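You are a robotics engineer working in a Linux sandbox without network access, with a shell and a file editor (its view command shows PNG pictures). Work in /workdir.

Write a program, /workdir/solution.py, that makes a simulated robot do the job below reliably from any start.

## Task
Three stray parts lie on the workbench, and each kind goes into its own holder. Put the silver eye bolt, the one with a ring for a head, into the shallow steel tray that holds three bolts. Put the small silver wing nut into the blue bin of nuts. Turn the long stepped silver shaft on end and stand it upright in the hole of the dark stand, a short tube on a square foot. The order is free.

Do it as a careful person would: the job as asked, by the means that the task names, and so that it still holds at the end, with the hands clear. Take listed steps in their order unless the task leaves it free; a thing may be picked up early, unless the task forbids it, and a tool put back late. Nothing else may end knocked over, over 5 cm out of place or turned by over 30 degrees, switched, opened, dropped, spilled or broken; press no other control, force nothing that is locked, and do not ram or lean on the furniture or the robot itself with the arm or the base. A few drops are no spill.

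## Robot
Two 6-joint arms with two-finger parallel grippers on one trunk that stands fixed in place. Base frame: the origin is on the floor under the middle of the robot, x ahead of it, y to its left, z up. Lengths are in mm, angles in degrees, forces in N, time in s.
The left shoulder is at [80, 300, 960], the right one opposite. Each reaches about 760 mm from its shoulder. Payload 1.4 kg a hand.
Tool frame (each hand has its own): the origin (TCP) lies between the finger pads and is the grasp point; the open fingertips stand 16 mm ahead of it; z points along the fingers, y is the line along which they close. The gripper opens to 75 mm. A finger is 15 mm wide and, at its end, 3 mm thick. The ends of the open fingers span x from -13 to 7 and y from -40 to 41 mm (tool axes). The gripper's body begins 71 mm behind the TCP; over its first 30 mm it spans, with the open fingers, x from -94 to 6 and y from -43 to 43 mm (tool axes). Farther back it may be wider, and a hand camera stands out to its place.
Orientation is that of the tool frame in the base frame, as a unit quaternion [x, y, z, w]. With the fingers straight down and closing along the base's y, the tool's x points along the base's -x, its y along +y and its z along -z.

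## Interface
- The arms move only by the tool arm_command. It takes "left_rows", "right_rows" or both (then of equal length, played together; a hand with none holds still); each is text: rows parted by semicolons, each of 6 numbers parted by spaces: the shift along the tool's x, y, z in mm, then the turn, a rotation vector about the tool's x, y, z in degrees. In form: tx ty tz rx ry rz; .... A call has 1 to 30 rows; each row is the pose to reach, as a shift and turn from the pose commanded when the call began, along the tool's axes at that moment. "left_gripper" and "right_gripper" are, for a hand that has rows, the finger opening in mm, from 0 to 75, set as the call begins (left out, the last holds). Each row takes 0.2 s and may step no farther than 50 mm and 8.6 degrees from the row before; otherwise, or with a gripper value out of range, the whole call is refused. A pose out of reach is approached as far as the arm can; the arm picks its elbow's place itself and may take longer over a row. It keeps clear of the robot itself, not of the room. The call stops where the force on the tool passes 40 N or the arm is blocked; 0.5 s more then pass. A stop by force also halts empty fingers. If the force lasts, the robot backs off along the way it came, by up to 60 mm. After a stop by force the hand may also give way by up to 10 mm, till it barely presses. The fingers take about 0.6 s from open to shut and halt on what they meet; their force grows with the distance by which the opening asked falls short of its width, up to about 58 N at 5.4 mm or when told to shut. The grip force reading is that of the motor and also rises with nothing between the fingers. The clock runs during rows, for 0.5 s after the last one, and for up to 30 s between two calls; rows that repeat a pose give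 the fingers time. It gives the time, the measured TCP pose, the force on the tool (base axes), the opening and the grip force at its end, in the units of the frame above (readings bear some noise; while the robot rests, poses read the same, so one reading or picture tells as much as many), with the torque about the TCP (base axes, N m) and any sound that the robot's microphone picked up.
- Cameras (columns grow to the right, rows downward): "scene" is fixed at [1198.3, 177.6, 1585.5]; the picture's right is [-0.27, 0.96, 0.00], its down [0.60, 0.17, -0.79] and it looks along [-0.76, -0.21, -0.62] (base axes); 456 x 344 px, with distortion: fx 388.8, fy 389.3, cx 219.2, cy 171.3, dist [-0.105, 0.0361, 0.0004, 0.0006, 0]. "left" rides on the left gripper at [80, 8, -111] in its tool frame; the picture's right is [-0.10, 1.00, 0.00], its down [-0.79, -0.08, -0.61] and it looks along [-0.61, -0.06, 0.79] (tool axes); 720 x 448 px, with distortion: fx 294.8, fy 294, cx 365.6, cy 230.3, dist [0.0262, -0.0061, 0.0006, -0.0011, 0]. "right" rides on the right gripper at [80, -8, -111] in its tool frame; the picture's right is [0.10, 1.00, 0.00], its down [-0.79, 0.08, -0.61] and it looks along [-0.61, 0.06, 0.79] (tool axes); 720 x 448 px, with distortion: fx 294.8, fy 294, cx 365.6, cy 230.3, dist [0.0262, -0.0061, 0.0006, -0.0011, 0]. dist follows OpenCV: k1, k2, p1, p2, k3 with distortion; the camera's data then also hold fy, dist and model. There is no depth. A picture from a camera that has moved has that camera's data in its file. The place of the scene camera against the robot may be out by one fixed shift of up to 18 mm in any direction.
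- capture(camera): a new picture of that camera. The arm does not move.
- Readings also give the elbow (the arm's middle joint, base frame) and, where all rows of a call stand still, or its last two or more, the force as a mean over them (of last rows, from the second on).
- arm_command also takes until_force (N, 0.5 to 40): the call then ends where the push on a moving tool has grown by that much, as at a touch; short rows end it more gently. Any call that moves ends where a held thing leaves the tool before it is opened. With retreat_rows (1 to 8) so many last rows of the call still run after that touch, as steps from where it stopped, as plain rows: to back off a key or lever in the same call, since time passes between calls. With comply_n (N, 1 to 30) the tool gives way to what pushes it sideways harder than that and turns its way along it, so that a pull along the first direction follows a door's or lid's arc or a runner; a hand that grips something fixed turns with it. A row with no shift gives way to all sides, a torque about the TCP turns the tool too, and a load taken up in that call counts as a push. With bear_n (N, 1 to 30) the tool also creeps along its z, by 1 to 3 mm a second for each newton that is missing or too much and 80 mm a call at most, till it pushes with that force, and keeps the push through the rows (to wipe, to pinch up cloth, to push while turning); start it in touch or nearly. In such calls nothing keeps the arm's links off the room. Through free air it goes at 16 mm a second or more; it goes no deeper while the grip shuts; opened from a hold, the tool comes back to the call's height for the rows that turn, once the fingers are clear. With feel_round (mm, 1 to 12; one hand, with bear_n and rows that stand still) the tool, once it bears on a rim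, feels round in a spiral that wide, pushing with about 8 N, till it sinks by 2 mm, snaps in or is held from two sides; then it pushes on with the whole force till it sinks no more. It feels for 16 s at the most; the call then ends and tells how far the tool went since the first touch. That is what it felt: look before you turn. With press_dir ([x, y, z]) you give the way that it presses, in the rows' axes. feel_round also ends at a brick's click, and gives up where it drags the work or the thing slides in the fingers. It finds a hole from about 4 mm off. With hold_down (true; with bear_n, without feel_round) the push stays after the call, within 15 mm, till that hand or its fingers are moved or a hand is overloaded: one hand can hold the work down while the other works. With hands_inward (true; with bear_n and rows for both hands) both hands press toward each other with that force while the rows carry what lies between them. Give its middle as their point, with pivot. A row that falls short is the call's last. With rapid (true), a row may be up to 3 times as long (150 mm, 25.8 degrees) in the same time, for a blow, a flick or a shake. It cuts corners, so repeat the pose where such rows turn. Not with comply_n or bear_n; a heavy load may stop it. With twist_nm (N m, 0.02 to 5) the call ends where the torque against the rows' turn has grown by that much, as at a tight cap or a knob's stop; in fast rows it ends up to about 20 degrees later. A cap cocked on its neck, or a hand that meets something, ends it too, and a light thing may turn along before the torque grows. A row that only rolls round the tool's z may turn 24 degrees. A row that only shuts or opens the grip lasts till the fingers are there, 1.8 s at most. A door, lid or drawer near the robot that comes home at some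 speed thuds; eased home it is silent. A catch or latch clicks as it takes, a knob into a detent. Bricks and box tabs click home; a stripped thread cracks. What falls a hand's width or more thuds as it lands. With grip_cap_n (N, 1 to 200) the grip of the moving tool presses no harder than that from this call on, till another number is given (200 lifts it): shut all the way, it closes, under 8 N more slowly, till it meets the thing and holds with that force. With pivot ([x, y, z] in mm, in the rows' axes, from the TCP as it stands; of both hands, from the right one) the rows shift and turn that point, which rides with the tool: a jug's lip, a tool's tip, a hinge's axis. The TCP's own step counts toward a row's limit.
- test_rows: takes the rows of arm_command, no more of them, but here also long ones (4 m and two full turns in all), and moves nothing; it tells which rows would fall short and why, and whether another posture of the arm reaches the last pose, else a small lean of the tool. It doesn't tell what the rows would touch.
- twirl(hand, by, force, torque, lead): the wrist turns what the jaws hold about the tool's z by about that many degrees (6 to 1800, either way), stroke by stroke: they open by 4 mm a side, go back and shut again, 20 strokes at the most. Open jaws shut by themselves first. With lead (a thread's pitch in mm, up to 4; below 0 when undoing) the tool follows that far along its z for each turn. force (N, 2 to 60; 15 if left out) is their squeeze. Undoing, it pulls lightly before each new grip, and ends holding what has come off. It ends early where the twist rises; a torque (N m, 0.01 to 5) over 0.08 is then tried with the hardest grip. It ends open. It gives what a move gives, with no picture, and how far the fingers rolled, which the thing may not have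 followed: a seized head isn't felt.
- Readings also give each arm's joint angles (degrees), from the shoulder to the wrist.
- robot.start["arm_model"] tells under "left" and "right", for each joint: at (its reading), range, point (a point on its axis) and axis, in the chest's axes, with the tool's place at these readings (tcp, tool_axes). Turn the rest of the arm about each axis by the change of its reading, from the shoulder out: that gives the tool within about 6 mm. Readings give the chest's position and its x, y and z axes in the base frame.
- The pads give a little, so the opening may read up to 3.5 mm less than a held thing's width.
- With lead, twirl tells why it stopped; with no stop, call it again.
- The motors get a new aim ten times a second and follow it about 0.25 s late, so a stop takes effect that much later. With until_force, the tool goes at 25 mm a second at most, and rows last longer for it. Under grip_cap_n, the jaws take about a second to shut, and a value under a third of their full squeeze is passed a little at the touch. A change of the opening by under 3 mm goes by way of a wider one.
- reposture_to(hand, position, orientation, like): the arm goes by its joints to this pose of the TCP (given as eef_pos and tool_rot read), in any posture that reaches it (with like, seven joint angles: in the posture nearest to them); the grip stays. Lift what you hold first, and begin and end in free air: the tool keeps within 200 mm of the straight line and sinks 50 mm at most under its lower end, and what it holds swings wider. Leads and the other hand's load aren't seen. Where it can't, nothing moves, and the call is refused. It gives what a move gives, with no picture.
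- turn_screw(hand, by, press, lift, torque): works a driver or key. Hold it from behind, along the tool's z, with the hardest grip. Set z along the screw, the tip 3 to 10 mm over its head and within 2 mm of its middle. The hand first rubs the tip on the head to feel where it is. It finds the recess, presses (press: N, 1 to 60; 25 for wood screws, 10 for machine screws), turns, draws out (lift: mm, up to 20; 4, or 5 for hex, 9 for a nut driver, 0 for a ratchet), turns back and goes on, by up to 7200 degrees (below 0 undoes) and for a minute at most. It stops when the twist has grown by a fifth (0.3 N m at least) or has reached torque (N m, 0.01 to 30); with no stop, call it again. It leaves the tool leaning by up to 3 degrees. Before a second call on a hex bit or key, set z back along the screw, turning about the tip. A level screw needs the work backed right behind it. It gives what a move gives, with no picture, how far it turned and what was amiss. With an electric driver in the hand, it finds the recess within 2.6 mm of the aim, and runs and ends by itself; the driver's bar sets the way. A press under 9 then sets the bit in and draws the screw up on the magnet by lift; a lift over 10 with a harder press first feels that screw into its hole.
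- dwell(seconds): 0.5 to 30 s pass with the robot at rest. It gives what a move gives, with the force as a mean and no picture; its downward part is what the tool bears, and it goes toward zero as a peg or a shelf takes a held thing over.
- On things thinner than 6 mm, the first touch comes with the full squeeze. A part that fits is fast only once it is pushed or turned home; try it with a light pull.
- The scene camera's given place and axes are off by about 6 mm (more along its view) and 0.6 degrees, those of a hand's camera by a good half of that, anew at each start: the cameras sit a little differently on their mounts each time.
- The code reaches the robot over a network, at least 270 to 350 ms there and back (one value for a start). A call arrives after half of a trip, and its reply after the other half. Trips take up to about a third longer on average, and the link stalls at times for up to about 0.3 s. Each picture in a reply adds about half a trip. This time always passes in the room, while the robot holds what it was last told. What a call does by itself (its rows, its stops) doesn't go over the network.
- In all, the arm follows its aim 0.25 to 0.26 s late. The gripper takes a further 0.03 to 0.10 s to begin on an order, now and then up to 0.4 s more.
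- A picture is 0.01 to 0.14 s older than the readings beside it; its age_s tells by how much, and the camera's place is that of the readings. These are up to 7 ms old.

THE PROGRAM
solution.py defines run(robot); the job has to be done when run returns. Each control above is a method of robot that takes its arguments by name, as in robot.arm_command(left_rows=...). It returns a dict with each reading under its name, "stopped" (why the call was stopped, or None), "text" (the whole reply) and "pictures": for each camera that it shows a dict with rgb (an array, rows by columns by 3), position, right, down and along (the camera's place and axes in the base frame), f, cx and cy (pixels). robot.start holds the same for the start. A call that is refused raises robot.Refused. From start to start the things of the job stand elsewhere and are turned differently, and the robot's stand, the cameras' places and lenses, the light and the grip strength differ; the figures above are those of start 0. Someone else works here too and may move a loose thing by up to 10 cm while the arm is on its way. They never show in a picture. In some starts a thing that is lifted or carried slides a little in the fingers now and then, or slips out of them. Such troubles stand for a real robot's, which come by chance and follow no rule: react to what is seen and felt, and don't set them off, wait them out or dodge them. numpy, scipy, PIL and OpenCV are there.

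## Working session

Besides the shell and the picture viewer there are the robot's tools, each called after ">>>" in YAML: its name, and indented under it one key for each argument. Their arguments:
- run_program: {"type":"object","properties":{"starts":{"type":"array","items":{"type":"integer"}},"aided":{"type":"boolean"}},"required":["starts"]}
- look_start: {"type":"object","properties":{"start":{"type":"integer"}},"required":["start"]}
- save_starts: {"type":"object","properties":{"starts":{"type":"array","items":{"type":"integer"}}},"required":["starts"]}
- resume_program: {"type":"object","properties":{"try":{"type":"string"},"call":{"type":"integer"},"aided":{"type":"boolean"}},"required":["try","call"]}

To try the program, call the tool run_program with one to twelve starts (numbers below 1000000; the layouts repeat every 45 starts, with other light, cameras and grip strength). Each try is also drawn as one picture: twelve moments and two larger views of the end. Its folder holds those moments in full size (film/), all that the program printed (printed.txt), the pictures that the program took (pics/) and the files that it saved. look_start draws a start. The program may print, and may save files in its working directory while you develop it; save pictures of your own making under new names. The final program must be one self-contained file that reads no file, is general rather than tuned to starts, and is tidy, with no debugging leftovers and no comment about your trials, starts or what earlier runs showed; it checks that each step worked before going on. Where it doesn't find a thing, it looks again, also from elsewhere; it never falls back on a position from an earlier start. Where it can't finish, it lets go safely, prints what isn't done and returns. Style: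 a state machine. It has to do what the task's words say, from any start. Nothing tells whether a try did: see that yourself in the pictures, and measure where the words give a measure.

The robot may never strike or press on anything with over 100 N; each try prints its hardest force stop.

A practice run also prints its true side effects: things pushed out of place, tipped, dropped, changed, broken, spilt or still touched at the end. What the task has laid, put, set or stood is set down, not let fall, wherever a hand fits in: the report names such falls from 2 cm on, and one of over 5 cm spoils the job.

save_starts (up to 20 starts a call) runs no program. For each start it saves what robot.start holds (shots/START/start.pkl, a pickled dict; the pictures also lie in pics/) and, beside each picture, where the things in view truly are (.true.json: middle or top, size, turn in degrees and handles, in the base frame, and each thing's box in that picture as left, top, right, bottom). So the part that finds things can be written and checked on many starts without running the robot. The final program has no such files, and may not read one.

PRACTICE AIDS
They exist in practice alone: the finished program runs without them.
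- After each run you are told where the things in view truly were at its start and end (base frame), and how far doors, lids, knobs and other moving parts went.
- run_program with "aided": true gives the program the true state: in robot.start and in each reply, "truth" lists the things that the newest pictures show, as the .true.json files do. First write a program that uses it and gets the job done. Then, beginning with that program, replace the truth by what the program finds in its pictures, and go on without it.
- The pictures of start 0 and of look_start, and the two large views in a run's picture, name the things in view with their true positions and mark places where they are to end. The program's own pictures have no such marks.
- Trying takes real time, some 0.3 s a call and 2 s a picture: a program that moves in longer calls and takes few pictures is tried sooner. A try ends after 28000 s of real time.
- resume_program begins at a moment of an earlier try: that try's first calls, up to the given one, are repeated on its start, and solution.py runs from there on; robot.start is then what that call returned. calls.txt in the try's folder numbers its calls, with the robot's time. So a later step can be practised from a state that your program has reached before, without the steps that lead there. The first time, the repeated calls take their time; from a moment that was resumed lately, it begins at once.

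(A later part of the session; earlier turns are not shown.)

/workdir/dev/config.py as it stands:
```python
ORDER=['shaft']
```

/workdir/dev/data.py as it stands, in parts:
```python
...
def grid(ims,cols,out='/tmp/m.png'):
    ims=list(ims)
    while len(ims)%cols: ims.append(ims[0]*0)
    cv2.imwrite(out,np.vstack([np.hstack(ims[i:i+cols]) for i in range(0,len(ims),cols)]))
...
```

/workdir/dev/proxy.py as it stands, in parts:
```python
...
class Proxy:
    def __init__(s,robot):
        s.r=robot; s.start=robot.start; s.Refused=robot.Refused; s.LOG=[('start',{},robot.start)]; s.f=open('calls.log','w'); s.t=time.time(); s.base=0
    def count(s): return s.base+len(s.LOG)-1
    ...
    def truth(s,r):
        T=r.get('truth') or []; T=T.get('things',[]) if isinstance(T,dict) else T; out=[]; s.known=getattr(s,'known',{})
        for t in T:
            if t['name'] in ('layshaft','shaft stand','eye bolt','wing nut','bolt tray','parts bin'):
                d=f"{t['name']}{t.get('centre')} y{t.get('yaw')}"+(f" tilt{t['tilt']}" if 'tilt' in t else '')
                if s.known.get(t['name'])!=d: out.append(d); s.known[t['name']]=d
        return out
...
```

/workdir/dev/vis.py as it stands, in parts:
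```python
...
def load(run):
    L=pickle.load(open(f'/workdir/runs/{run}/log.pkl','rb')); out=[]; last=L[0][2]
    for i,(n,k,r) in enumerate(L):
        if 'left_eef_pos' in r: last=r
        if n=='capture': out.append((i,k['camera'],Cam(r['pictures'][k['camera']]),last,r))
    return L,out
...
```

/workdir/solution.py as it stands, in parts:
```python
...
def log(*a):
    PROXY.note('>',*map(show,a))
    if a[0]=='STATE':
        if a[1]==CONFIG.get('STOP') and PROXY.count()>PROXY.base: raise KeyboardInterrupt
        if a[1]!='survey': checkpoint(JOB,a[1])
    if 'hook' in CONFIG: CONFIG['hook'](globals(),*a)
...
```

>>> run_program:
  starts: [0,1,2]
  aided: true

```text
start 0: the program crashed; ended at 7 s after 4 calls; force stops 0; side effects: none; picture: runs/012_start0/film.png
truly, at the start (base frame, mm): eye bolt middle [588.0, 118.0, 864.0], turned -73.0 degrees; bolt tray middle [620.0, 250.0, 874.0], turned 0.0 degrees; wing nut middle [577.0, -14.0, 870.0], turned 73.0 degrees; parts bin middle [623.0, -147.0, 922.0], turned -101.0 degrees; layshaft middle [529.0, 230.0, 876.0], turned -94.0 degrees; shaft stand middle [726.0, 101.0, 884.0], turned -78.0 degrees; nut middle [558.0, -172.0, 868.0], turned -55.0 degrees; flange bolt middle [601.0, 223.0, 872.0], turned 0.0 degrees; flange bolt middle [611.0, 250.0, 872.0], turned 0.0 degrees; nut middle [583.0, -177.0, 868.0], turned 14.0 degrees; flange bolt middle [621.0, 277.0, 872.0], turned 0.0 degrees; nut middle [552.0, -138.0, 868.0], turned -78.0 degrees; nut middle [599.0, -147.0, 868.0], turned -9.0 degrees; nut middle [625.0, -187.0, 868.0], turned 83.0 degrees; nut middle [626.0, -153.0, 868.0], turned 60.0 degrees; synchro ring middle [785.0, 330.0, 864.0], turned -90.0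 degrees
truly, at the end (base frame, mm): eye bolt middle [588.0, 118.0, 864.0], turned -73.0 degrees; bolt tray middle [620.0, 250.0, 874.0], turned 0.0 degrees; wing nut middle [577.0, -14.0, 870.0], turned 73.0 degrees; parts bin middle [623.0, -147.0, 922.0], turned -101.0 degrees; layshaft middle [529.0, 230.0, 876.0], turned -94.0 degrees; shaft stand middle [726.0, 101.0, 884.0], turned -78.0 degrees; nut middle [558.0, -172.0, 868.0], turned -55.0 degrees; flange bolt middle [611.0, 250.0, 872.0], turned 0.0 degrees; flange bolt middle [601.0, 223.0, 872.0], turned 0.0 degrees; flange bolt middle [621.0, 277.0, 872.0], turned 0.0 degrees; nut middle [552.0, -138.0, 868.0], turned -78.0 degrees; nut middle [583.0, -177.0, 868.0], turned 14.0 degrees; nut middle [599.0, -147.0, 868.0], turned -9.0 degrees; nut middle [625.0, -187.0, 868.0], turned 83.0 degrees; nut middle [626.0, -153.0, 868.0], turned 60.0 degrees; synchro ring middle [785.0, 330.0, 864.0], turned -90.0 degrees
truly, parts that move: right workbench drawer slides from 0 (shut) to 565 (open) mm: 0 at the start, 0 to 0 on the way, 0 at the end
Traceback (most recent call last):
  File "solution.py", line 1780, in run
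    JOB.run()
    ~~~~~~~^^
  File "solution.py", line 1361, in run
    state = state()
  File "solution.py", line 1457, in survey
    views = self.tour()
  File "solution.py", line 1411, in tour
    views.append(self.world.look(hand))
                 ~~~~~~~~~~~~~~~^^^^^^
  File "solution.py", line 1280, in look
    picture = self.robot.capture(camera=name)["pictures"][name]
              ~~~~~~~~~~~~~~~~~~^^^^^^^^^^^^^
  File "/workdir/dev/proxy.py", line 15, in call
    if name=='capture': s.note(f'#{s.count()}',name,k['camera'],f'cpu {t-s.t:.1f}',*s.truth(r))
                                                                                    ~~~~~~~^^^
  File "/workdir/dev/proxy.py", line 27, in truth
    if s.known.get(t['name'])!=d: out.append(d); s.known[t['name']]=d
       ^^^^^^^^^^^
AttributeError: 'function' object has no attribute 'get'

start 1: the program crashed; ended at 7 s after 4 calls; force stops 0; side effects: none; picture: runs/012_start1/film.png
truly, at the start (base frame, mm): eye bolt middle [589.0, 9.0, 864.0], turned -93.0 degrees; bolt tray middle [620.0, 200.0, 874.0], turned 0.0 degrees; wing nut middle [593.0, -115.0, 870.0], turned 8.0 degrees; parts bin middle [605.0, -234.0, 922.0], turned -92.0 degrees; layshaft middle [529.0, 180.0, 876.0], turned -94.0 degrees; shaft stand middle [742.0, 44.0, 884.0], turned 59.0 degrees; flange bolt middle [621.0, 227.0, 872.0], turned 0.0 degrees; flange bolt middle [611.0, 200.0, 872.0], turned 0.0 degrees; flange bolt middle [601.0, 173.0, 872.0], turned 0.0 degrees; nut middle [534.0, -236.0, 868.0], turned -69.0 degrees; synchro ring middle [785.0, 280.0, 864.0], turned -90.0 degrees; idler gear middle [790.0, 180.0, 874.0], turned -90.0 degrees; round pump cover middle [798.0, 390.0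, 867.0], turned -90.0 degrees; thrust washer middle [778.0, 503.0, 862.0], turned -90.0 degrees
truly, at the end (base frame, mm): eye bolt middle [589.0, 9.0, 864.0], turned -93.0 degrees; bolt tray middle [620.0, 200.0, 874.0], turned 0.0 degrees; wing nut middle [593.0, -115.0, 870.0], turned 8.0 degrees; parts bin middle [605.0, -234.0, 922.0], turned -92.0 degrees; layshaft middle [529.0, 180.0, 876.0], turned -94.0 degrees; shaft stand middle [742.0, 44.0, 884.0], turned 59.0 degrees; flange bolt middle [621.0, 227.0, 872.0], turned 0.0 degrees; flange bolt middle [611.0, 200.0, 872.0], turned 0.0 degrees; flange bolt middle [601.0, 173.0, 872.0], turned 0.0 degrees; nut middle [534.0, -236.0, 868.0], turned -69.0 degrees; nut middle [609.0, -239.0, 868.0], turned 69.0 degrees; nut middle [613.0, -273.0, 868.0], turned 92.0 degrees; nut middle [618.0, -192.0, 868.0], turned 46.0 degrees; synchro ring middle [785.0, 280.0, 864.0], turned -90.0 degrees; nut middle [648.0, -192.0, 868.0], turned 115.0 degrees; idler gear middle [790.0, 180.0, 874.0], turned -90.0 degrees
Traceback (most recent call last):
  File "solution.py", line 1780, in run
    JOB.run()
    ~~~~~~~^^
  File "solution.py", line 1361, in run
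    state = state()
  File "solution.py", line 1457, in survey
    views = self.tour()
  File "solution.py", line 1411, in tour
    views.append(self.world.look(hand))
                 ~~~~~~~~~~~~~~~^^^^^^
  File "solution.py", line 1280, in look
    picture = self.robot.capture(camera=name)["pictures"][name]
              ~~~~~~~~~~~~~~~~~~^^^^^^^^^^^^^
  File "/workdir/dev/proxy.py", line 15, in call
    if name=='capture': s.note(f'#{s.count()}',name,k['camera'],f'cpu {t-s.t:.1f}',*s.truth(r))
                                                                                    ~~~~~~~^^^
  File "/workdir/dev/proxy.py", line 27, in truth
    if s.known.get(t['name'])!=d: out.append(d); s.known[t['name']]=d
       ^^^^^^^^^^^
AttributeError: 'function' object has no attribute 'get'

start 2: the program crashed; ended at 7 s after 4 calls; force stops 0; side effects: none; picture: runs/012_start2/film.png
truly, at the start (base frame, mm): eye bolt middle [520.0, 60.0, 864.0], turned 0.0 degrees; bolt tray middle [620.0, 200.0, 874.0], turned 0.0 degrees; wing nut middle [586.0, 37.0, 870.0], turned 83.0 degrees; parts bin middle [658.0, -201.0, 922.0], turned -38.0 degrees; layshaft middle [529.0, 180.0, 876.0], turned -94.0 degrees; shaft stand middle [772.0, 76.0, 884.0], turned 173.0 degrees; nut middle [617.0, -259.0, 868.0], turned -15.0 degrees; flange bolt middle [621.0, 227.0, 872.0], turned 0.0 degrees; flange bolt middle [611.0, 200.0, 872.0], turned 0.0 degrees; flange bolt middle [601.0, 173.0, 872.0], turned 0.0 degrees; nut middle [650.0, -270.0, 868.0], turned 8.0 degrees; nut middle [647.0, -223.0, 868.0], turned 54.0 degrees; nut middle [666.0, -250.0, 868.0], turned 77.0 degrees; nut middle [664.0, -201.0, 868.0], turned 123.0 degrees; nut middle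 [694.0, -217.0, 868.0], turned 146.0 degrees; synchro ring middle [785.0, 280.0, 864.0], turned -90.0 degrees
truly, at the end (base frame, mm): eye bolt middle [520.0, 60.0, 864.0], turned 0.0 degrees; bolt tray middle [620.0, 200.0, 874.0], turned 0.0 degrees; wing nut middle [586.0, 37.0, 870.0], turned 83.0 degrees; parts bin middle [658.0, -201.0, 922.0], turned -38.0 degrees; layshaft middle [529.0, 180.0, 876.0], turned -94.0 degrees; shaft stand middle [772.0, 76.0, 884.0], turned 173.0 degrees; flange bolt middle [621.0, 227.0, 872.0], turned 0.0 degrees; flange bolt middle [611.0, 200.0, 872.0], turned 0.0 degrees; flange bolt middle [601.0, 173.0, 872.0], turned 0.0 degrees; nut middle [617.0, -259.0, 868.0], turned -15.0 degrees; nut middle [650.0, -270.0, 868.0], turned 8.0 degrees; nut middle [647.0, -223.0, 868.0], turned 54.0 degrees; nut middle [666.0, -250.0, 868.0], turned 77.0 degrees; nut middle [664.0, -201.0, 868.0], turned 123.0 degrees; nut middle [694.0, -217.0, 868.0], turned 146.0 degrees; synchro ring middle [785.0, 280.0, 864.0], turned -90.0 degrees
truly, parts that move: right workbench drawer slides from 0 (shut) to 565 (open) mm: 0 at the start, 0 to 0 on the way, 0 at the end
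Traceback (most recent call last):
  File "solution.py", line 1780, in run
    JOB.run()
    ~~~~~~~^^
  File "solution.py", line 1361, in run
    state = state()
  File "solution.py", line 1457, in survey
    views = self.tour()
  File "solution.py", line 1411, in tour
    views.append(self.world.look(hand))
                 ~~~~~~~~~~~~~~~^^^^^^
  File "solution.py", line 1280, in look
    picture = self.robot.capture(camera=name)["pictures"][name]
              ~~~~~~~~~~~~~~~~~~^^^^^^^^^^^^^
  File "/workdir/dev/proxy.py", line 15, in call
    if name=='capture': s.note(f'#{s.count()}',name,k['camera'],f'cpu {t-s.t:.1f}',*s.truth(r))
                                                                                    ~~~~~~~^^^
  File "/workdir/dev/proxy.py", line 27, in truth
    if s.known.get(t['name'])!=d: out.append(d); s.known[t['name']]=d
       ^^^^^^^^^^^
AttributeError: 'function' object has no attribute 'get'
```

```bash
cd /workdir && sed -i "s/; s.known=getattr(s,'known',{})//; s/s.base=0/s.base=0; s.known={}/" dev/proxy.py && cat > dev/smoke.py <<'E'
# replays logged replies into solution.py until the calls differ in kind
import sys,pickle,runpy,os
L=pickle.load(open(f'/workdir/runs/{sys.argv[1]}/log.pkl','rb')); N=int(sys.argv[2]) if len(sys.argv)>2 else 9999
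class R:
    class Refused(Exception): pass
    start=L[0][2]; i=0
    def __getattr__(s,name):
        def call(**k):
            R.i+=1
            if R.i>=min(len(L),N) or L[R.i][0]!=name: print('replay ends at',R.i); raise KeyboardInterrupt
            return L[R.i][2]
        return call
os.makedirs('/tmp/smoke',exist_ok=True); os.chdir('/tmp/smoke')
runpy.run_path('/workdir/solution.py')['run'](R())
E
time dev/py dev/smoke.py 009_start0 30; tail -5 /tmp/smoke/calls.log; ls /tmp/smoke/ck | head -5
```

```text
replay ends at 30
#25 arm_c l n 5 {} t 98.4 cpu 0.0 pos [585.3, 126.2, 907.7] F [-7.8, 2.7, -1.4] w 39.9 0.1
#26 arm_c l n 11 {} t 99.9 cpu 0.0 pos [586.3, 121.5, 892.4] F [-2.3, 0.8, -0.3] w 39.9 0.1
#27 arm_c l n 2 {} t 101.1 cpu 0.0 pos [585.9, 121.4, 891.2] F [-4.8, 1.5, -0.5] w 39.9 0.1
#28 arm_c l n 2 {} t 103.0 cpu 0.0 pos [589.0, 117.7, 874.6] F [6.9, -0.9, 2.5] w 39.9 0.1
#29 arm_c l n 30 {} t 105.0 cpu 0.0 pos [588.7, 117.3, 874.2] F [0.9, 0.4, 1.2] w 6.5 58.2
021_approach.pkl
021_choose.pkl
021_plan.pkl
023_grasp.pkl
a140359855260848.npz
real	0m40.159s
user	0m39.340s
sys	0m1.256s
```

>>> run_program:
  starts: [0,1,2]
  aided: true

```text
start 0: the program ran to its end; ended at 407 s after 192 calls; force stops 0; side effects: none; picture: runs/013_start0/film.png
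truly, at the start (base frame, mm): eye bolt middle [588.0, 118.0, 864.0], turned -73.0 degrees; bolt tray middle [620.0, 250.0, 874.0], turned 0.0 degrees; wing nut middle [577.0, -14.0, 870.0], turned 73.0 degrees; parts bin middle [623.0, -147.0, 922.0], turned -101.0 degrees; layshaft middle [529.0, 230.0, 876.0], turned -94.0 degrees; shaft stand middle [726.0, 101.0, 884.0], turned -78.0 degrees; nut middle [558.0, -172.0, 868.0], turned -55.0 degrees; flange bolt middle [601.0, 223.0, 872.0], turned 0.0 degrees; flange bolt middle [611.0, 250.0, 872.0], turned 0.0 degrees; nut middle [583.0, -177.0, 868.0], turned 14.0 degrees; flange bolt middle [621.0, 277.0, 872.0], turned 0.0 degrees; nut middle [552.0, -138.0, 868.0], turned -78.0 degrees; nut middle [599.0, -147.0, 868.0], turned -9.0 degrees; nut middle [625.0, -187.0, 868.0], turned 83.0 degrees; nut middle [626.0, -153.0, 868.0], turned 60.0 degrees; synchro ring middle [785.0, 330.0, 864.0], turned -90.0 degrees
truly, at the end (base frame, mm): eye bolt middle [588.0, 118.0, 864.0], turned -73.0 degrees; bolt tray middle [621.0, 250.0, 874.0], turned 0.0 degrees; wing nut middle [577.0, -14.0, 870.0], turned 73.0 degrees; parts bin middle [623.0, -147.0, 922.0], turned -101.0 degrees; layshaft middle [727.0, 100.0, 963.0], turned -16.0 degrees; shaft stand middle [726.0, 101.0, 884.0], turned -77.0 degrees; nut middle [558.0, -172.0, 868.0], turned -55.0 degrees; flange bolt middle [611.0, 250.0, 872.0], turned 0.0 degrees; flange bolt middle [621.0, 277.0, 872.0], turned 0.0 degrees; flange bolt middle [601.0, 223.0, 872.0], turned 0.0 degrees; nut middle [583.0, -177.0, 868.0], turned 14.0 degrees; nut middle [552.0, -138.0, 868.0], turned -78.0 degrees; nut middle [625.0, -187.0, 868.0], turned 83.0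 degrees; nut middle [599.0, -147.0, 868.0], turned -9.0 degrees; nut middle [572.0, -97.0, 868.0], turned -101.0 degrees; nut middle [626.0, -153.0, 868.0], turned 60.0 degrees
truly, parts that move: right workbench drawer slides from 0 (shut) to 565 (open) mm: 0 at the start, 0 to 0 on the way, 0 at the end; ball bearing inner race turns from 0 (shut) to 360 (open) degrees: -0 at the start, -0 to -0 on the way, -0 at the end
All three parts are in their holders.

start 1: the program ran to its end; ended at 430 s after 189 calls; force stops 0; side effects: none; picture: runs/013_start1/film.png
truly, at the start (base frame, mm): eye bolt middle [589.0, 9.0, 864.0], turned -93.0 degrees; bolt tray middle [620.0, 200.0, 874.0], turned 0.0 degrees; wing nut middle [593.0, -115.0, 870.0], turned 8.0 degrees; parts bin middle [605.0, -234.0, 922.0], turned -92.0 degrees; layshaft middle [529.0, 180.0, 876.0], turned -94.0 degrees; shaft stand middle [742.0, 44.0, 884.0], turned 59.0 degrees; flange bolt middle [621.0, 227.0, 872.0], turned 0.0 degrees; flange bolt middle [611.0, 200.0, 872.0], turned 0.0 degrees; flange bolt middle [601.0, 173.0, 872.0], turned 0.0 degrees; nut middle [534.0, -236.0, 868.0], turned -69.0 degrees; synchro ring middle [785.0, 280.0, 864.0], turned -90.0 degrees; idler gear middle [790.0, 180.0, 874.0], turned -90.0 degrees; round pump cover middle [798.0, 390.0, 867.0], turned -90.0 degrees; thrust washer middle [778.0, 503.0, 862.0], turned -90.0 degrees
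truly, at the end (base frame, mm): eye bolt middle [589.0, 9.0, 864.0], turned -93.0 degrees; bolt tray middle [621.0, 200.0, 874.0], turned 0.0 degrees; wing nut middle [593.0, -115.0, 870.0], turned 8.0 degrees; parts bin middle [605.0, -234.0, 922.0], turned -92.0 degrees; layshaft middle [755.0, 135.0, 877.0], turned 99.0 degrees; shaft stand middle [742.0, 43.0, 884.0], turned 59.0 degrees; nut middle [534.0, -236.0, 868.0], turned -69.0 degrees; nut middle [570.0, -270.0, 868.0], turned 23.0 degrees; nut middle [581.0, -238.0, 868.0], turned 0.0 degrees; nut middle [572.0, -191.0, 868.0], turned -23.0 degrees; nut middle [613.0, -273.0, 868.0], turned 92.0 degrees; nut middle [609.0, -239.0, 868.0], turned 69.0 degrees; flange bolt middle [622.0, 227.0, 872.0], turned 0.0 degrees; flange bolt middle [612.0, 200.0, 872.0], turned 0.0 degrees; flange bolt middle [602.0, 173.0, 872.0], turned 0.0 degrees; nut middle [618.0, -192.0, 868.0], turned 46.0 degrees
truly, parts that move: dowel pin slides from 0 (shut) to 10 (open) mm: 0 at the start, 0 to 0 on the way, 0 at the end; ball bearing inner race turns from 0 (shut) to 360 (open) degrees: -0 at the start, -0 to -0 on the way, -0 at the end
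All three parts are in their holders.

start 2: the program ran to its end; ended at 289 s after 121 calls; force stops 0; side effects: none; picture: runs/013_start2/film.png
truly, at the start (base frame, mm): eye bolt middle [520.0, 60.0, 864.0], turned 0.0 degrees; bolt tray middle [620.0, 200.0, 874.0], turned 0.0 degrees; wing nut middle [586.0, 37.0, 870.0], turned 83.0 degrees; parts bin middle [658.0, -201.0, 922.0], turned -38.0 degrees; layshaft middle [529.0, 180.0, 876.0], turned -94.0 degrees; shaft stand middle [772.0, 76.0, 884.0], turned 173.0 degrees; nut middle [617.0, -259.0, 868.0], turned -15.0 degrees; flange bolt middle [621.0, 227.0, 872.0], turned 0.0 degrees; flange bolt middle [611.0, 200.0, 872.0], turned 0.0 degrees; flange bolt middle [601.0, 173.0, 872.0], turned 0.0 degrees; nut middle [650.0, -270.0, 868.0], turned 8.0 degrees; nut middle [647.0, -223.0, 868.0], turned 54.0 degrees; nut middle [666.0, -250.0, 868.0], turned 77.0 degrees; nut middle [664.0, -201.0, 868.0], turned 123.0 degrees; nut middle [694.0, -217.0, 868.0], turned 146.0 degrees; synchro ring middle [785.0, 280.0, 864.0], turned -90.0 degrees
truly, at the end (base frame, mm): eye bolt middle [520.0, 60.0, 864.0], turned 0.0 degrees; bolt tray middle [621.0, 200.0, 874.0], turned 0.0 degrees; wing nut middle [586.0, 37.0, 870.0], turned 83.0 degrees; parts bin middle [658.0, -201.0, 922.0], turned -38.0 degrees; layshaft middle [770.0, 77.0, 963.0], turned 32.0 degrees; shaft stand middle [772.0, 76.0, 884.0], turned 173.0 degrees; flange bolt middle [621.0, 227.0, 872.0], turned 0.0 degrees; flange bolt middle [611.0, 200.0, 872.0], turned 0.0 degrees; flange bolt middle [602.0, 173.0, 872.0], turned 0.0 degrees; nut middle [617.0, -259.0, 868.0], turned -15.0 degrees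; nut middle [650.0, -270.0, 868.0], turned 8.0 degrees; nut middle [647.0, -223.0, 868.0], turned 54.0 degrees; nut middle [666.0, -250.0, 868.0], turned 77.0 degrees; nut middle [664.0, -201.0, 868.0], turned 123.0 degrees; nut middle [694.0, -217.0, 868.0], turned 146.0 degrees; synchro ring middle [785.0, 280.0, 864.0], turned -90.0 degrees
truly, parts that move: right workbench drawer slides from 0 (shut) to 565 (open) mm: 0 at the start, 0 to 0 on the way, 0 at the end; ball bearing inner race turns from 0 (shut) to 360 (open) degrees: -0 at the start, -0 to -0 on the way, -0 at the end
All three parts are in their holders.
```

```bash
cd /workdir && for s in 0 1 2; do echo == $s; W=200 dev/lg 013_start$s | grep -v '^#[0-9]* \(l\|r\|repos\) ' | sed -n '/STATE plan/,$p' | grep -v 'STATE \(plan\|approach\|let_lie\|carry\|choose\)\|> drag\|capture [a-z]*\( cpu [0-9.]*\)\?$' | awk 'NR<52'; done
```

```text
== 0
> job left [5.9 179.1 -7.9 -13.6 165.1] 38.25
> shift left [70.6 179.4 4.3 -1.7 -25.7 -0.5 1.6] 3.60 0.00
> confirm shaft <536.1 221.8 876 y-91 m0.34 v5> <535.8 222.6 876 y-91 m0.24 v1> 1.24
> STATE grasp shaft
> reach [-0.4 0.6 -1.6 0.2 0.4 -0.2]
> width 25.00
> STATE drag shaft
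#37 capture left bolt tray[621.0, 250.0, 874.0] y0.0 tilt0 layshaft[515.0, 231.0, 877.0] y-179.0 tilt90
> lies <521.5 223.8 876 y-89 m0.29 v1>
> job left [-18.5 181.1 2.5 -21.1 170.5] 27.97
> shift left [72.8 0.4 12.1 -0.1 -11.2 0.6 0.6] 1.78 0.00
> STATE grasp shaft
> reach [-0.3 0.6 0.9 0. 0.2 0. ]
> width 25.00
> STATE drag shaft
#53 capture left layshaft[503.0, 232.0, 877.0] y-179.0 tilt90
> lies <509.9 223.3 876 y-90 m0.35 v1>
> job left [-20.4 180.2 2. -7. 160.8] 0.31
> confirm shaft <510.0 223.9 876 y-90 m0.34 v1> <509.4 223.7 876 y-90 m0.32 v1> 1.04
> STATE grasp shaft
> reach [0.4 0. -0.4 0.1 0.6 0.1]
> width 32.80
> STATE lift shaft
> STATE raise_shaft shaft
> STATE align shaft
> peek right [677.9 14.6 1042.6] 3.79
#101 capture right layshaft[724.0, 101.0, 1019.0] y-13.0 tilt0
> confirm stand <729.0 91.6 860 y12 m0.47 v5> <728.9 91.1 860 y12 m0.41 v1> 0.60
> peek right [614.6 22.2 1077.8] 9.37
#104 capture right layshaft[724.0, 101.0, 1017.0] y-13.0 tilt1
> confirm stand <728.7 91.3 860 y12 m0.47 v5> <728.6 91.6 860 y12 m0.39 v1> 0.42
> hanging 0.23 [-0.1 0.8 -4.5 -0.1 0.3 -0. ]
> STATE insert shaft
> over [0. 0.9 -0.8 0. 0. 0.1]
#109 capture right layshaft[724.0, 96.0, 1014.0] y-18.0 tilt0
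> enter [-3.1 0.2 -12. 0.1 0.8 0.2]
> tremble [-4.8 0. -12. 0.3 2.1 0.2]
> STATE align shaft
> peek right [672.5 20.1 1040.8] 3.77
#130 capture right layshaft[725.0, 100.0, 1016.0] y-18.0 tilt1
> confirm stand <728.5 91.3 860 y12 m0.47 v5> <728.5 90.8 860 y12 m0.39 v1> 0.61
> peek right [643.9 24.9 1069.6] 9.03
#133 capture right layshaft[725.0, 100.0, 1019.0] y-18.0 tilt1
> confirm stand <728.3 90.9 860 y12 m0.46 v5> <728.2 91.5 860 y12 m0.37 v1> 0.56
> hanging 0.22 [1. 2.7 1.8 -0.5 0. -0. ]
> STATE insert shaft
> over [-0. -0. -2.6 0.1 0.7 0.1]
#141 capture right layshaft[724.0, 97.0, 1014.0] y-17.0 tilt1
> enter [0.1 1. -13.4 0.4 2.2 -0.2]
> tremble [-0.9 1.7 -13.8 0.9 3.5 -0.3]
> STATE align shaft
== 1
> job left None inf
> shift left [65. 0.8 5.8 2.5 -23.5 -1. 2.9] 3.37 0.00
> STATE grasp shaft
> reach [0.9 0.3 0.2 -0. -0. -0.1]
> width 25.10
> STATE drag shaft
#38 capture left bolt tray[621.0, 200.0, 874.0] y0.0 tilt0 layshaft[522.0, 180.0, 876.0] y-178.0 tilt90
> lies <520.5 181.9 876 y-88 m0.26 v1>
> job left None inf
> shift left [61.4 -0.7 12.8 0.7 -14.1 0.3 1.5] 2.18 0.00
> STATE grasp shaft
> reach [-0.3 -0.8 0.9 0.1 0.7 0.2]
> width 25.00
> STATE drag shaft
#55 capture left layshaft[519.0, 181.0, 877.0] y-177.0 tilt90
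> lies <517.8 182.8 876 y-88 m0.27 v1>
> job left [-18.3 181.2 2.9 -21.5 177.6] 33.45
> shift left [74.8 0. 12.8 -1.1 -11.7 -0.5 1.6] 1.85 0.00
> STATE grasp shaft
> reach [0. -1.1 -0.3 0.1 0.4 0.1]
> width 25.50
> STATE drag shaft
#73 capture left layshaft[516.0, 180.0, 877.0] y-178.0 tilt90
> lies <514.4 181.8 876 y-88 m0.28 v1>
> job left [-19.2 180.6 2.7 -15.5 164.9] 10.91
> shift left [79.2 -0.2 8.1 0.1 -8.3 0.2 1.6] 1.42 0.00
> STATE grasp shaft
> reach [1.3 -0.1 1.5 -0. -0.3 0.1]
> width 25.00
> STATE drag shaft
> lies <515.8 181.8 876 y-89 m0.28 v1>
> job left [-18.9 181. 2.8 -17.5 172.5] 20.94
> shift left [79.6 0.1 11.1 0.5 -9.8 -0.4 1.8] 1.61 0.00
> STATE grasp shaft
> reach [-1.1 0.1 -0.3 0.1 0.1 -0.3]
> width 25.20
> STATE drag shaft
#111 capture left layshaft[515.0, 180.0, 876.0] y-178.0 tilt90
> lies <514.3 182.2 876 y-87 m0.28 v1>
> job left [-19.5 180.8 0. -12.8 190.3] 7.87
> confirm shaft <514.4 182.4 876 y-87 m0.28 v1> <513.3 181.4 876 y-87 m0.36 v1> 1.88
> STATE grasp shaft
> reach [-0. 0.2 -1.7 0.1 0.5 0. ]
> width 33.00
> STATE lift shaft
> STATE raise_shaft shaft
> STATE align shaft
> peek right [718.5 -34.4 1040.5] 3.80
#149 capture right layshaft[761.0, 41.0, 1019.0] y19.0 tilt27
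> confirm stand <740.2 50.6 860 y59 m0.49 v5> <740.4 50.0 860 y59 m0.45 v1> 0.68
> peek right [627.6 -30.7 1048.6] 9.16
== 2
> job left None inf
> shift left [70.4 179.7 2.9 -2.5 -24.5 1.7 0.7] 3.48 0.00
> confirm shaft <529.0 174.8 876 y-90 m0.33 v5> <528.7 174.7 876 y-90 m0.26 v1> 0.57
> STATE grasp shaft
> reach [0.4 -0.4 -0.2 0.2 0.2 0.1]
> width 24.80
> STATE drag shaft
#36 capture left bolt tray[621.0, 200.0, 874.0] y0.0 tilt0 layshaft[522.0, 182.0, 876.0] y-180.0 tilt90
> lies <522.7 178.1 876 y-90 m0.25 v1>
> job left None inf
> shift left [62.6 -0.2 10.3 -0.2 -17.3 0.1 0.5] 2.55 0.00
> STATE grasp shaft
> reach [0.1 -0.1 0.4 0.2 0.3 0.1]
> width 24.60
> STATE drag shaft
#51 capture left layshaft[511.0, 181.0, 877.0] y-179.0 tilt90
> lies <510.8 176.1 876 y-89 m0.35 v1>
> job left [-19.9 180.7 2.2 -10.3 187.5] 3.94
> confirm shaft <510.8 176.1 876 y-89 m0.35 v1> <510.5 176.2 876 y-89 m0.35 v1> 0.84
> STATE grasp shaft
> reach [0.8 0.4 -1.6 0. 0.2 0.1]
> width 32.50
> STATE lift shaft
> STATE raise_shaft shaft
> STATE align shaft
> peek right [732.1 -26.6 1065.7] 4.01
#88 capture right layshaft[777.0, 74.0, 1014.0] y21.0 tilt3
> confirm stand <769.3 72.9 860 y-7 m0.46 v5> <769.3 72.4 860 y-7 m0.40 v1> 0.66
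> peek right [626.1 7.4 995.4] 9.36
#91 capture right layshaft[777.0, 74.0, 1011.0] y21.0 tilt2
> confirm stand <769.2 72.4 860 y-7 m0.46 v5> <769.6 72.6 860 y-6 m0.45 v1> 0.73
> hanging 0.25 [4. -1. -5.7 0.2 -2.1 -0. ]
> STATE insert shaft
> over [-0.3 0.1 7.7 -0.3 -0.8 -0. ]
#102 capture right layshaft[773.0, 76.0, 1006.0] y33.0 tilt1
> enter [0.9 0.8 1.6 -0.3 -1. 0.2]
> down [1.3 0.5 -17.3 0.2 0.1 0.1]
> borne [2.4 0.7 3.1 -0.7 -1.8 0.4]
> STATE check_stand shaft
#119 capture right layshaft[770.0, 77.0, 963.0] y32.0 tilt0
> confirm stand <769.1 72.3 860 y-6 m0.45 v5> <769.5 72.2 860 y-6 m0.30 v1> 0.62
> standing 0.00 [0. 0. 0. 0. 0. 0.]
> STATE finish shaft
```

```bash
cd /workdir && W=130 dev/lg 013_start1 | sed -n '/^#11[2-9] /,$p' | grep -v '^> STATE' | awk 'NR<48 || /capture|^>/' | head -80; ls runs/013_start1/pics | grep png | tail -12 | tr '\n' ' '
```

```text
#112 l n 29 {'g': 75.0} t 304.7 cpu 5.4 pos [506.3, 197.2, 944.9] w 75.1 0.1
#113 capture left
> confirm shaft <514.4 182.4 876 y-87 m0.28 v1> <513.3 181.4 876 y-87 m0.36 v1> 1.88
#114 l n 2 {'g': 48.0} t 309.6 cpu 3.5 pos [506.2, 197.3, 945.1] w 48.2 0.1
#115 l n 5 t 311.5 pos [512.6, 198.4, 925.6] w 48.2 0.0
#116 l n 3 t 312.9 pos [513.7, 200.6, 905.8] w 48.2 0.1
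#117 l n 3 t 314.3 pos [516.4, 200.2, 891.2] w 48.2 0.0
> reach [-0. 0.2 -1.7 0.1 0.5 0. ]
#118 l n 5 {'g': 0.0} t 316.4 pos [515.4, 200.0, 890.6] w 33.0 50.2
> width 33.00
#119 l n 4 t 318.0 pos [517.8, 198.3, 893.4] w 32.9 50.2
#120 l n 9 t 320.6 pos [505.8, 198.1, 936.9] w 33.0 50.3
#121 l n 3 t 322.9 pos [535.2, 184.1, 961.9] w 32.0 45.3
#122 repos l n 1 t 323.9 pos [545.0, 177.1, 964.3] w 31.9 45.5
#123 repos l n 1 t 324.9 pos [558.1, 170.2, 967.2] w 31.9 45.3
#124 repos l n 1 t 326.0 pos [571.6, 162.5, 972.1] w 32.0 45.4
#125 repos l n 1 t 327.0 pos [583.9, 157.2, 973.9] w 31.9 45.2
#126 repos l n 1 t 328.1 pos [598.0, 149.7, 980.9] w 31.9 45.5
#127 repos l n 1 t 329.1 pos [608.3, 142.0, 983.0] w 31.9 45.7
#128 repos l n 1 t 330.2 pos [619.9, 136.6, 988.1] w 31.9 44.9
#129 repos l n 1 t 331.2 pos [631.0, 128.7, 995.9] w 31.9 45.2
#130 repos l n 1 t 332.2 pos [641.7, 121.6, 1002.1] w 31.9 45.5
#131 repos l n 1 t 333.2 pos [652.7, 114.7, 1008.8] w 31.9 45.5
#132 repos l n 1 t 334.3 pos [662.4, 108.5, 1017.7] w 31.9 45.2
#133 repos l n 1 t 335.3 pos [671.6, 101.9, 1025.5] w 31.9 45.3
#134 repos l n 1 t 336.4 pos [680.3, 95.1, 1034.6] w 31.9 45.8
#135 repos l n 1 t 337.4 pos [689.1, 88.8, 1043.6] w 31.9 45.3
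#136 repos l n 1 t 338.4 pos [697.1, 82.6, 1054.6] w 31.9 45.2
#137 repos l n 1 t 339.6 pos [703.7, 77.4, 1066.4] w 31.9 45.5
#138 repos l n 1 t 340.6 pos [709.9, 70.1, 1077.2] w 31.9 44.8
#139 repos l n 1 t 341.7 pos [714.5, 65.4, 1089.1] w 31.9 45.3
#140 repos l n 1 t 342.7 pos [718.4, 59.7, 1102.6] w 31.9 45.2
#141 repos l n 1 t 343.8 pos [721.5, 53.4, 1112.5] w 31.9 45.1
#142 repos l n 1 t 344.8 pos [724.6, 52.5, 1102.0] w 31.9 45.3
#143 repos l n 1 t 345.9 pos [727.9, 50.8, 1084.4] w 31.9 45.3
#144 repos l n 1 t 347.0 pos [730.4, 49.7, 1070.2] w 31.9 45.2
#145 repos l n 1 t 348.0 pos [732.8, 48.4, 1057.0] w 31.9 44.7
#146 repos l n 1 t 349.1 pos [734.3, 48.3, 1058.9] w 31.9 45.1
#147 repos l n 1 t 350.1 pos [733.8, 47.7, 1048.7] w 31.9 45.1
> peek right [718.5 -34.4 1040.5] 3.80
#148 r n 22 {'g': 75.0} t 356.0 pos [723.2, -46.0, 1044.8] w 74.9 0.1
#149 capture right layshaft[761.0, 41.0, 1019.0] y19.0 tilt27
> confirm stand <740.2 50.6 860 y59 m0.49 v5> <740.4 50.0 860 y59 m0.45 v1> 0.68
> peek right [627.6 -30.7 1048.6] 9.16
#150 r n 30 {'g': 75.0} t 367.4 cpu 4.1 pos [599.0, -42.3, 1184.2] w 74.9 0.1
#151 r n 10 {'g': 75.0} t 370.2 pos [630.0, -37.2, 1057.0] w 74.9 0.0
#152 capture right layshaft[760.0, 41.0, 1015.0] y19.0 tilt26
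> confirm stand <740.4 50.4 860 y60 m0.48 v5> <740.4 50.5 860 y59 m0.50 v1> 0.70
> hanging 0.06 [0.1 -39.3 -1.2 3.2 2.1 -0.1]
> over [0.5 -1.4 0.7 0.3 -0.1 -0.1]
#164 capture right layshaft[749.0, 83.0, 1003.0] y28.0 tilt20
> enter [1.4 -2.4 -19.6 0.5 0.9 -0.2]
> tremble [0.2 -3.9 -4.1 0. 0. -0.1]
> down [0.5 -3.2 -19.5 0.4 1.1 -0.3]
> borne [1.4 -4.8 2.5 -2. -1.3 0. ]
#187 capture right layshaft[755.0, 135.0, 877.0] y99.0 tilt90 shaft stand[742.0, 43.0, 884.0] y59.0 tilt0
> confirm stand <740.5 50.5 860 y59 m0.50 v5> <740.4 49.7 860 y59 m0.51 v1> 0.83
> standing 0.12 [-10. 3.8 -12.9 2.5 -4.4 -0.1]
072_left.png 075_left.png 093_left.png 096_left.png 112_left.png 115_left.png 136_left.png 138_left.png 177_right.png 181_right.png 193_right.png 218_right.png 
```

View /workdir/runs/013_start1/film.png

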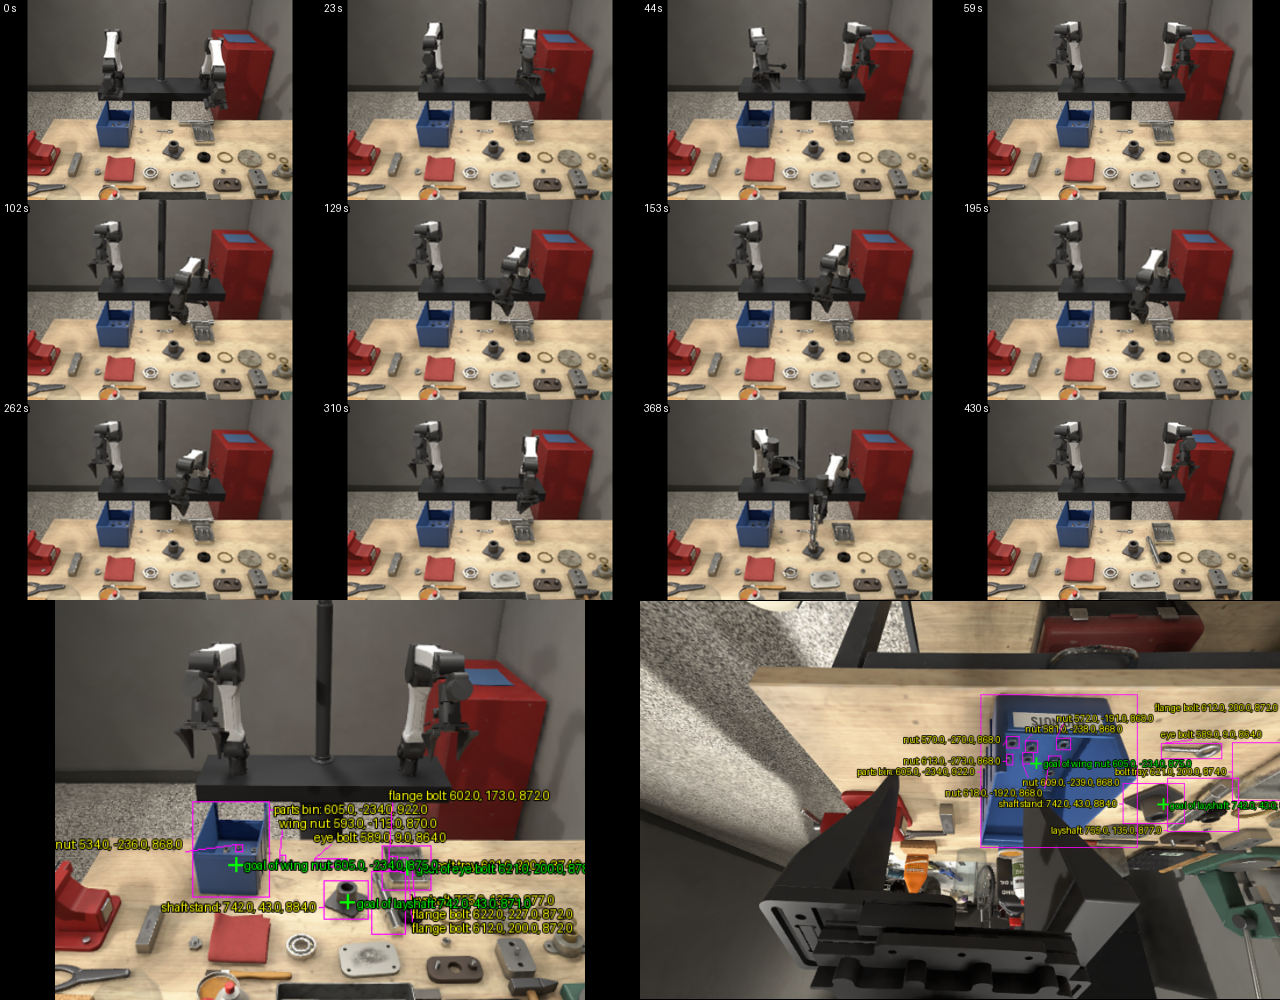

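```bash
cd /workdir && dev/py - <<'E'
from data import *
ims=[cv2.imread(f'runs/013_start1/pics/{n}.png') for n in ('177_right','181_right')]
import glob
f=sorted(glob.glob('runs/013_start2/pics/*right.png'))[-4:-2]
ims+=[cv2.imread(n) for n in f]
grid([cv2.resize(i,None,fx=.85,fy=.85) for i in ims],2)
E
```

```text
(no output)
```

View /tmp/m.png

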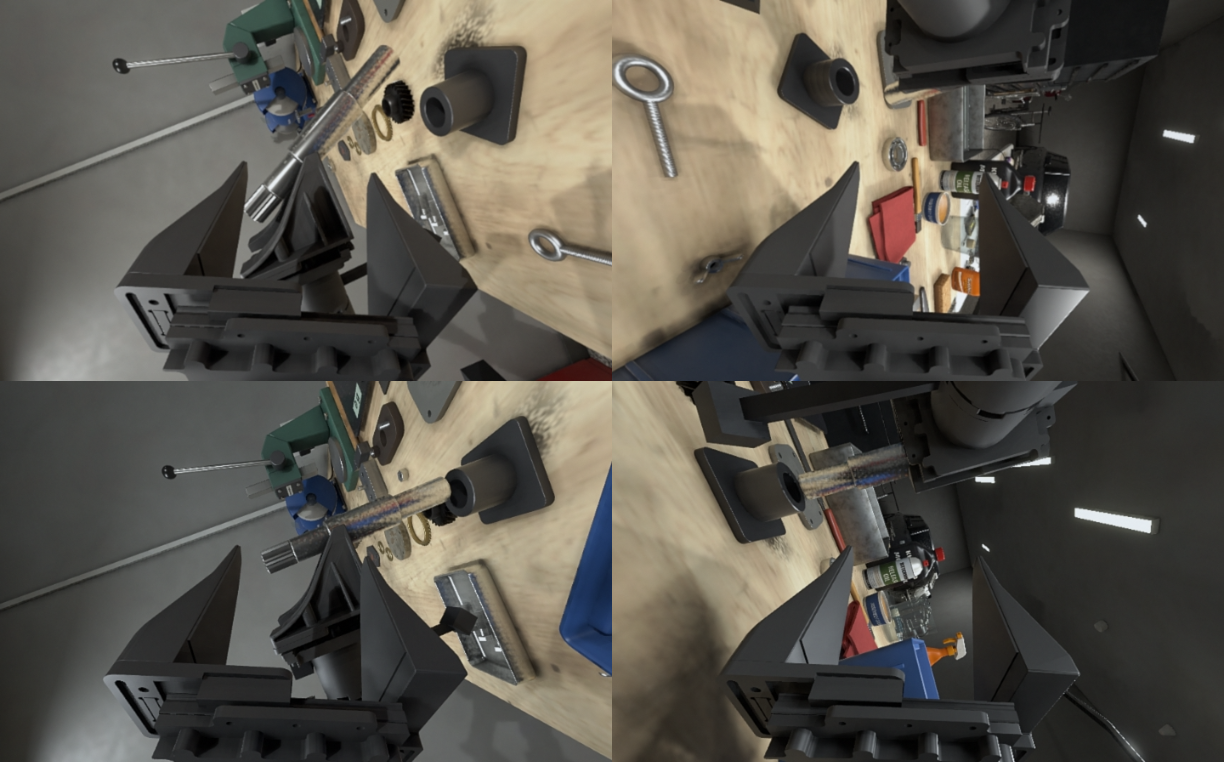

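```bash
cd /workdir && dev/py - <<'E'
from data import *
L=pickle.load(open('runs/013_start1/log.pkl','rb'))
for i in list(range(26,39))+list(range(117,124)):
    n,k,r=L[i]; T=r.get('truth'); 
    if isinstance(T,dict): T=T['things']
    print(i,n,r.get('left_eef_pos'),r.get('left_gripper_width'),[(t['centre'],t['yaw'],t['tilt']) for t in T or [] if t['name']=='layshaft'])
E
ls runs/013_start1/ck | grep pkl | tr '\n' ' '; du -sh runs/013_start1
```

```text
26 arm_command [530.8, 116.1, 901.5] 44.2 [([529.0, 180.0, 876.0], -94.0, 90)]
27 arm_command [528.5, 116.4, 896.6] 44.2 [([529.0, 180.0, 876.0], -94.0, 90)]
28 arm_command [528.2, 115.3, 883.7] 44.2 [([529.0, 180.0, 876.0], -94.0, 90)]
29 arm_command [527.9, 115.2, 884.0] 25.1 [([530.0, 180.0, 876.0], 177.0, 90)]
30 arm_command [527.4, 115.7, 885.7] 24.7 [([529.0, 180.0, 876.0], -61.0, 91)]
31 arm_command [522.9, 115.1, 884.7] 24.6 [([527.0, 180.0, 876.0], 1.0, 90)]
32 arm_command [514.8, 114.8, 884.7] 24.6 [([518.0, 180.0, 876.0], 2.0, 90)]
33 arm_command [512.5, 114.7, 884.5] 24.6 [([516.0, 180.0, 876.0], 2.0, 90)]
34 arm_command [509.2, 114.8, 884.5] 24.6 [([512.0, 180.0, 876.0], 2.0, 90)]
35 arm_command [510.7, 115.6, 883.7] 24.6 [([512.0, 180.0, 876.0], 2.0, 90)]
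36 arm_command [510.7, 115.2, 886.8] 43.6 [([522.0, 180.0, 876.0], -178.0, 90)]
37 arm_command [506.0, 118.9, 948.5] 43.6 [([522.0, 180.0, 876.0], -178.0, 90)]
38 capture None None [([522.0, 180.0, 876.0], -178.0, 90)]
117 arm_command [516.4, 200.2, 891.2] 48.2 [([515.0, 180.0, 876.0], -178.0, 90)]
118 arm_command [515.4, 200.0, 890.6] 33.0 [([515.0, 180.0, 876.0], -178.0, 90)]
119 arm_command [517.8, 198.3, 893.4] 32.9 [([517.0, 179.0, 876.0], -178.0, 90)]
120 arm_command [505.8, 198.1, 936.9] 33.0 [([507.0, 183.0, 911.0], 157.0, 70)]
121 arm_command [535.2, 184.1, 961.9] 32.0 [([541.0, 173.0, 928.0], 107.0, 52)]
122 reposture_to [545.0, 177.1, 964.3] 31.9 [([551.0, 168.0, 930.0], 98.0, 51)]
123 reposture_to [558.1, 170.2, 967.2] 31.9 [([566.0, 161.0, 932.0], 89.0, 49)]
021_approach.pkl 021_choose.pkl 021_plan.pkl 023_grasp.pkl 029_drag.pkl 035_let_lie.pkl 038_approach.pkl 038_plan.pkl 040_grasp.pkl 046_drag.pkl 052_let_lie.pkl 055_approach.pkl 055_plan.pkl 057_grasp.pkl 062_drag.pkl 070_let_lie.pkl 073_approach.pkl 073_plan.pkl 075_grasp.pkl 081_drag.pkl 087_let_lie.pkl 090_approach.pkl 090_plan.pkl 092_grasp.pkl 101_drag.pkl 108_let_lie.pkl 111_approach.pkl 111_plan.pkl 113_grasp.pkl 118_lift.pkl 120_carry.pkl 120_raise_shaft.pkl 147_align.pkl 152_insert.pkl 186_check_stand.pkl 187_choose.pkl 187_finish.pkl 122M	runs/013_start1
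```

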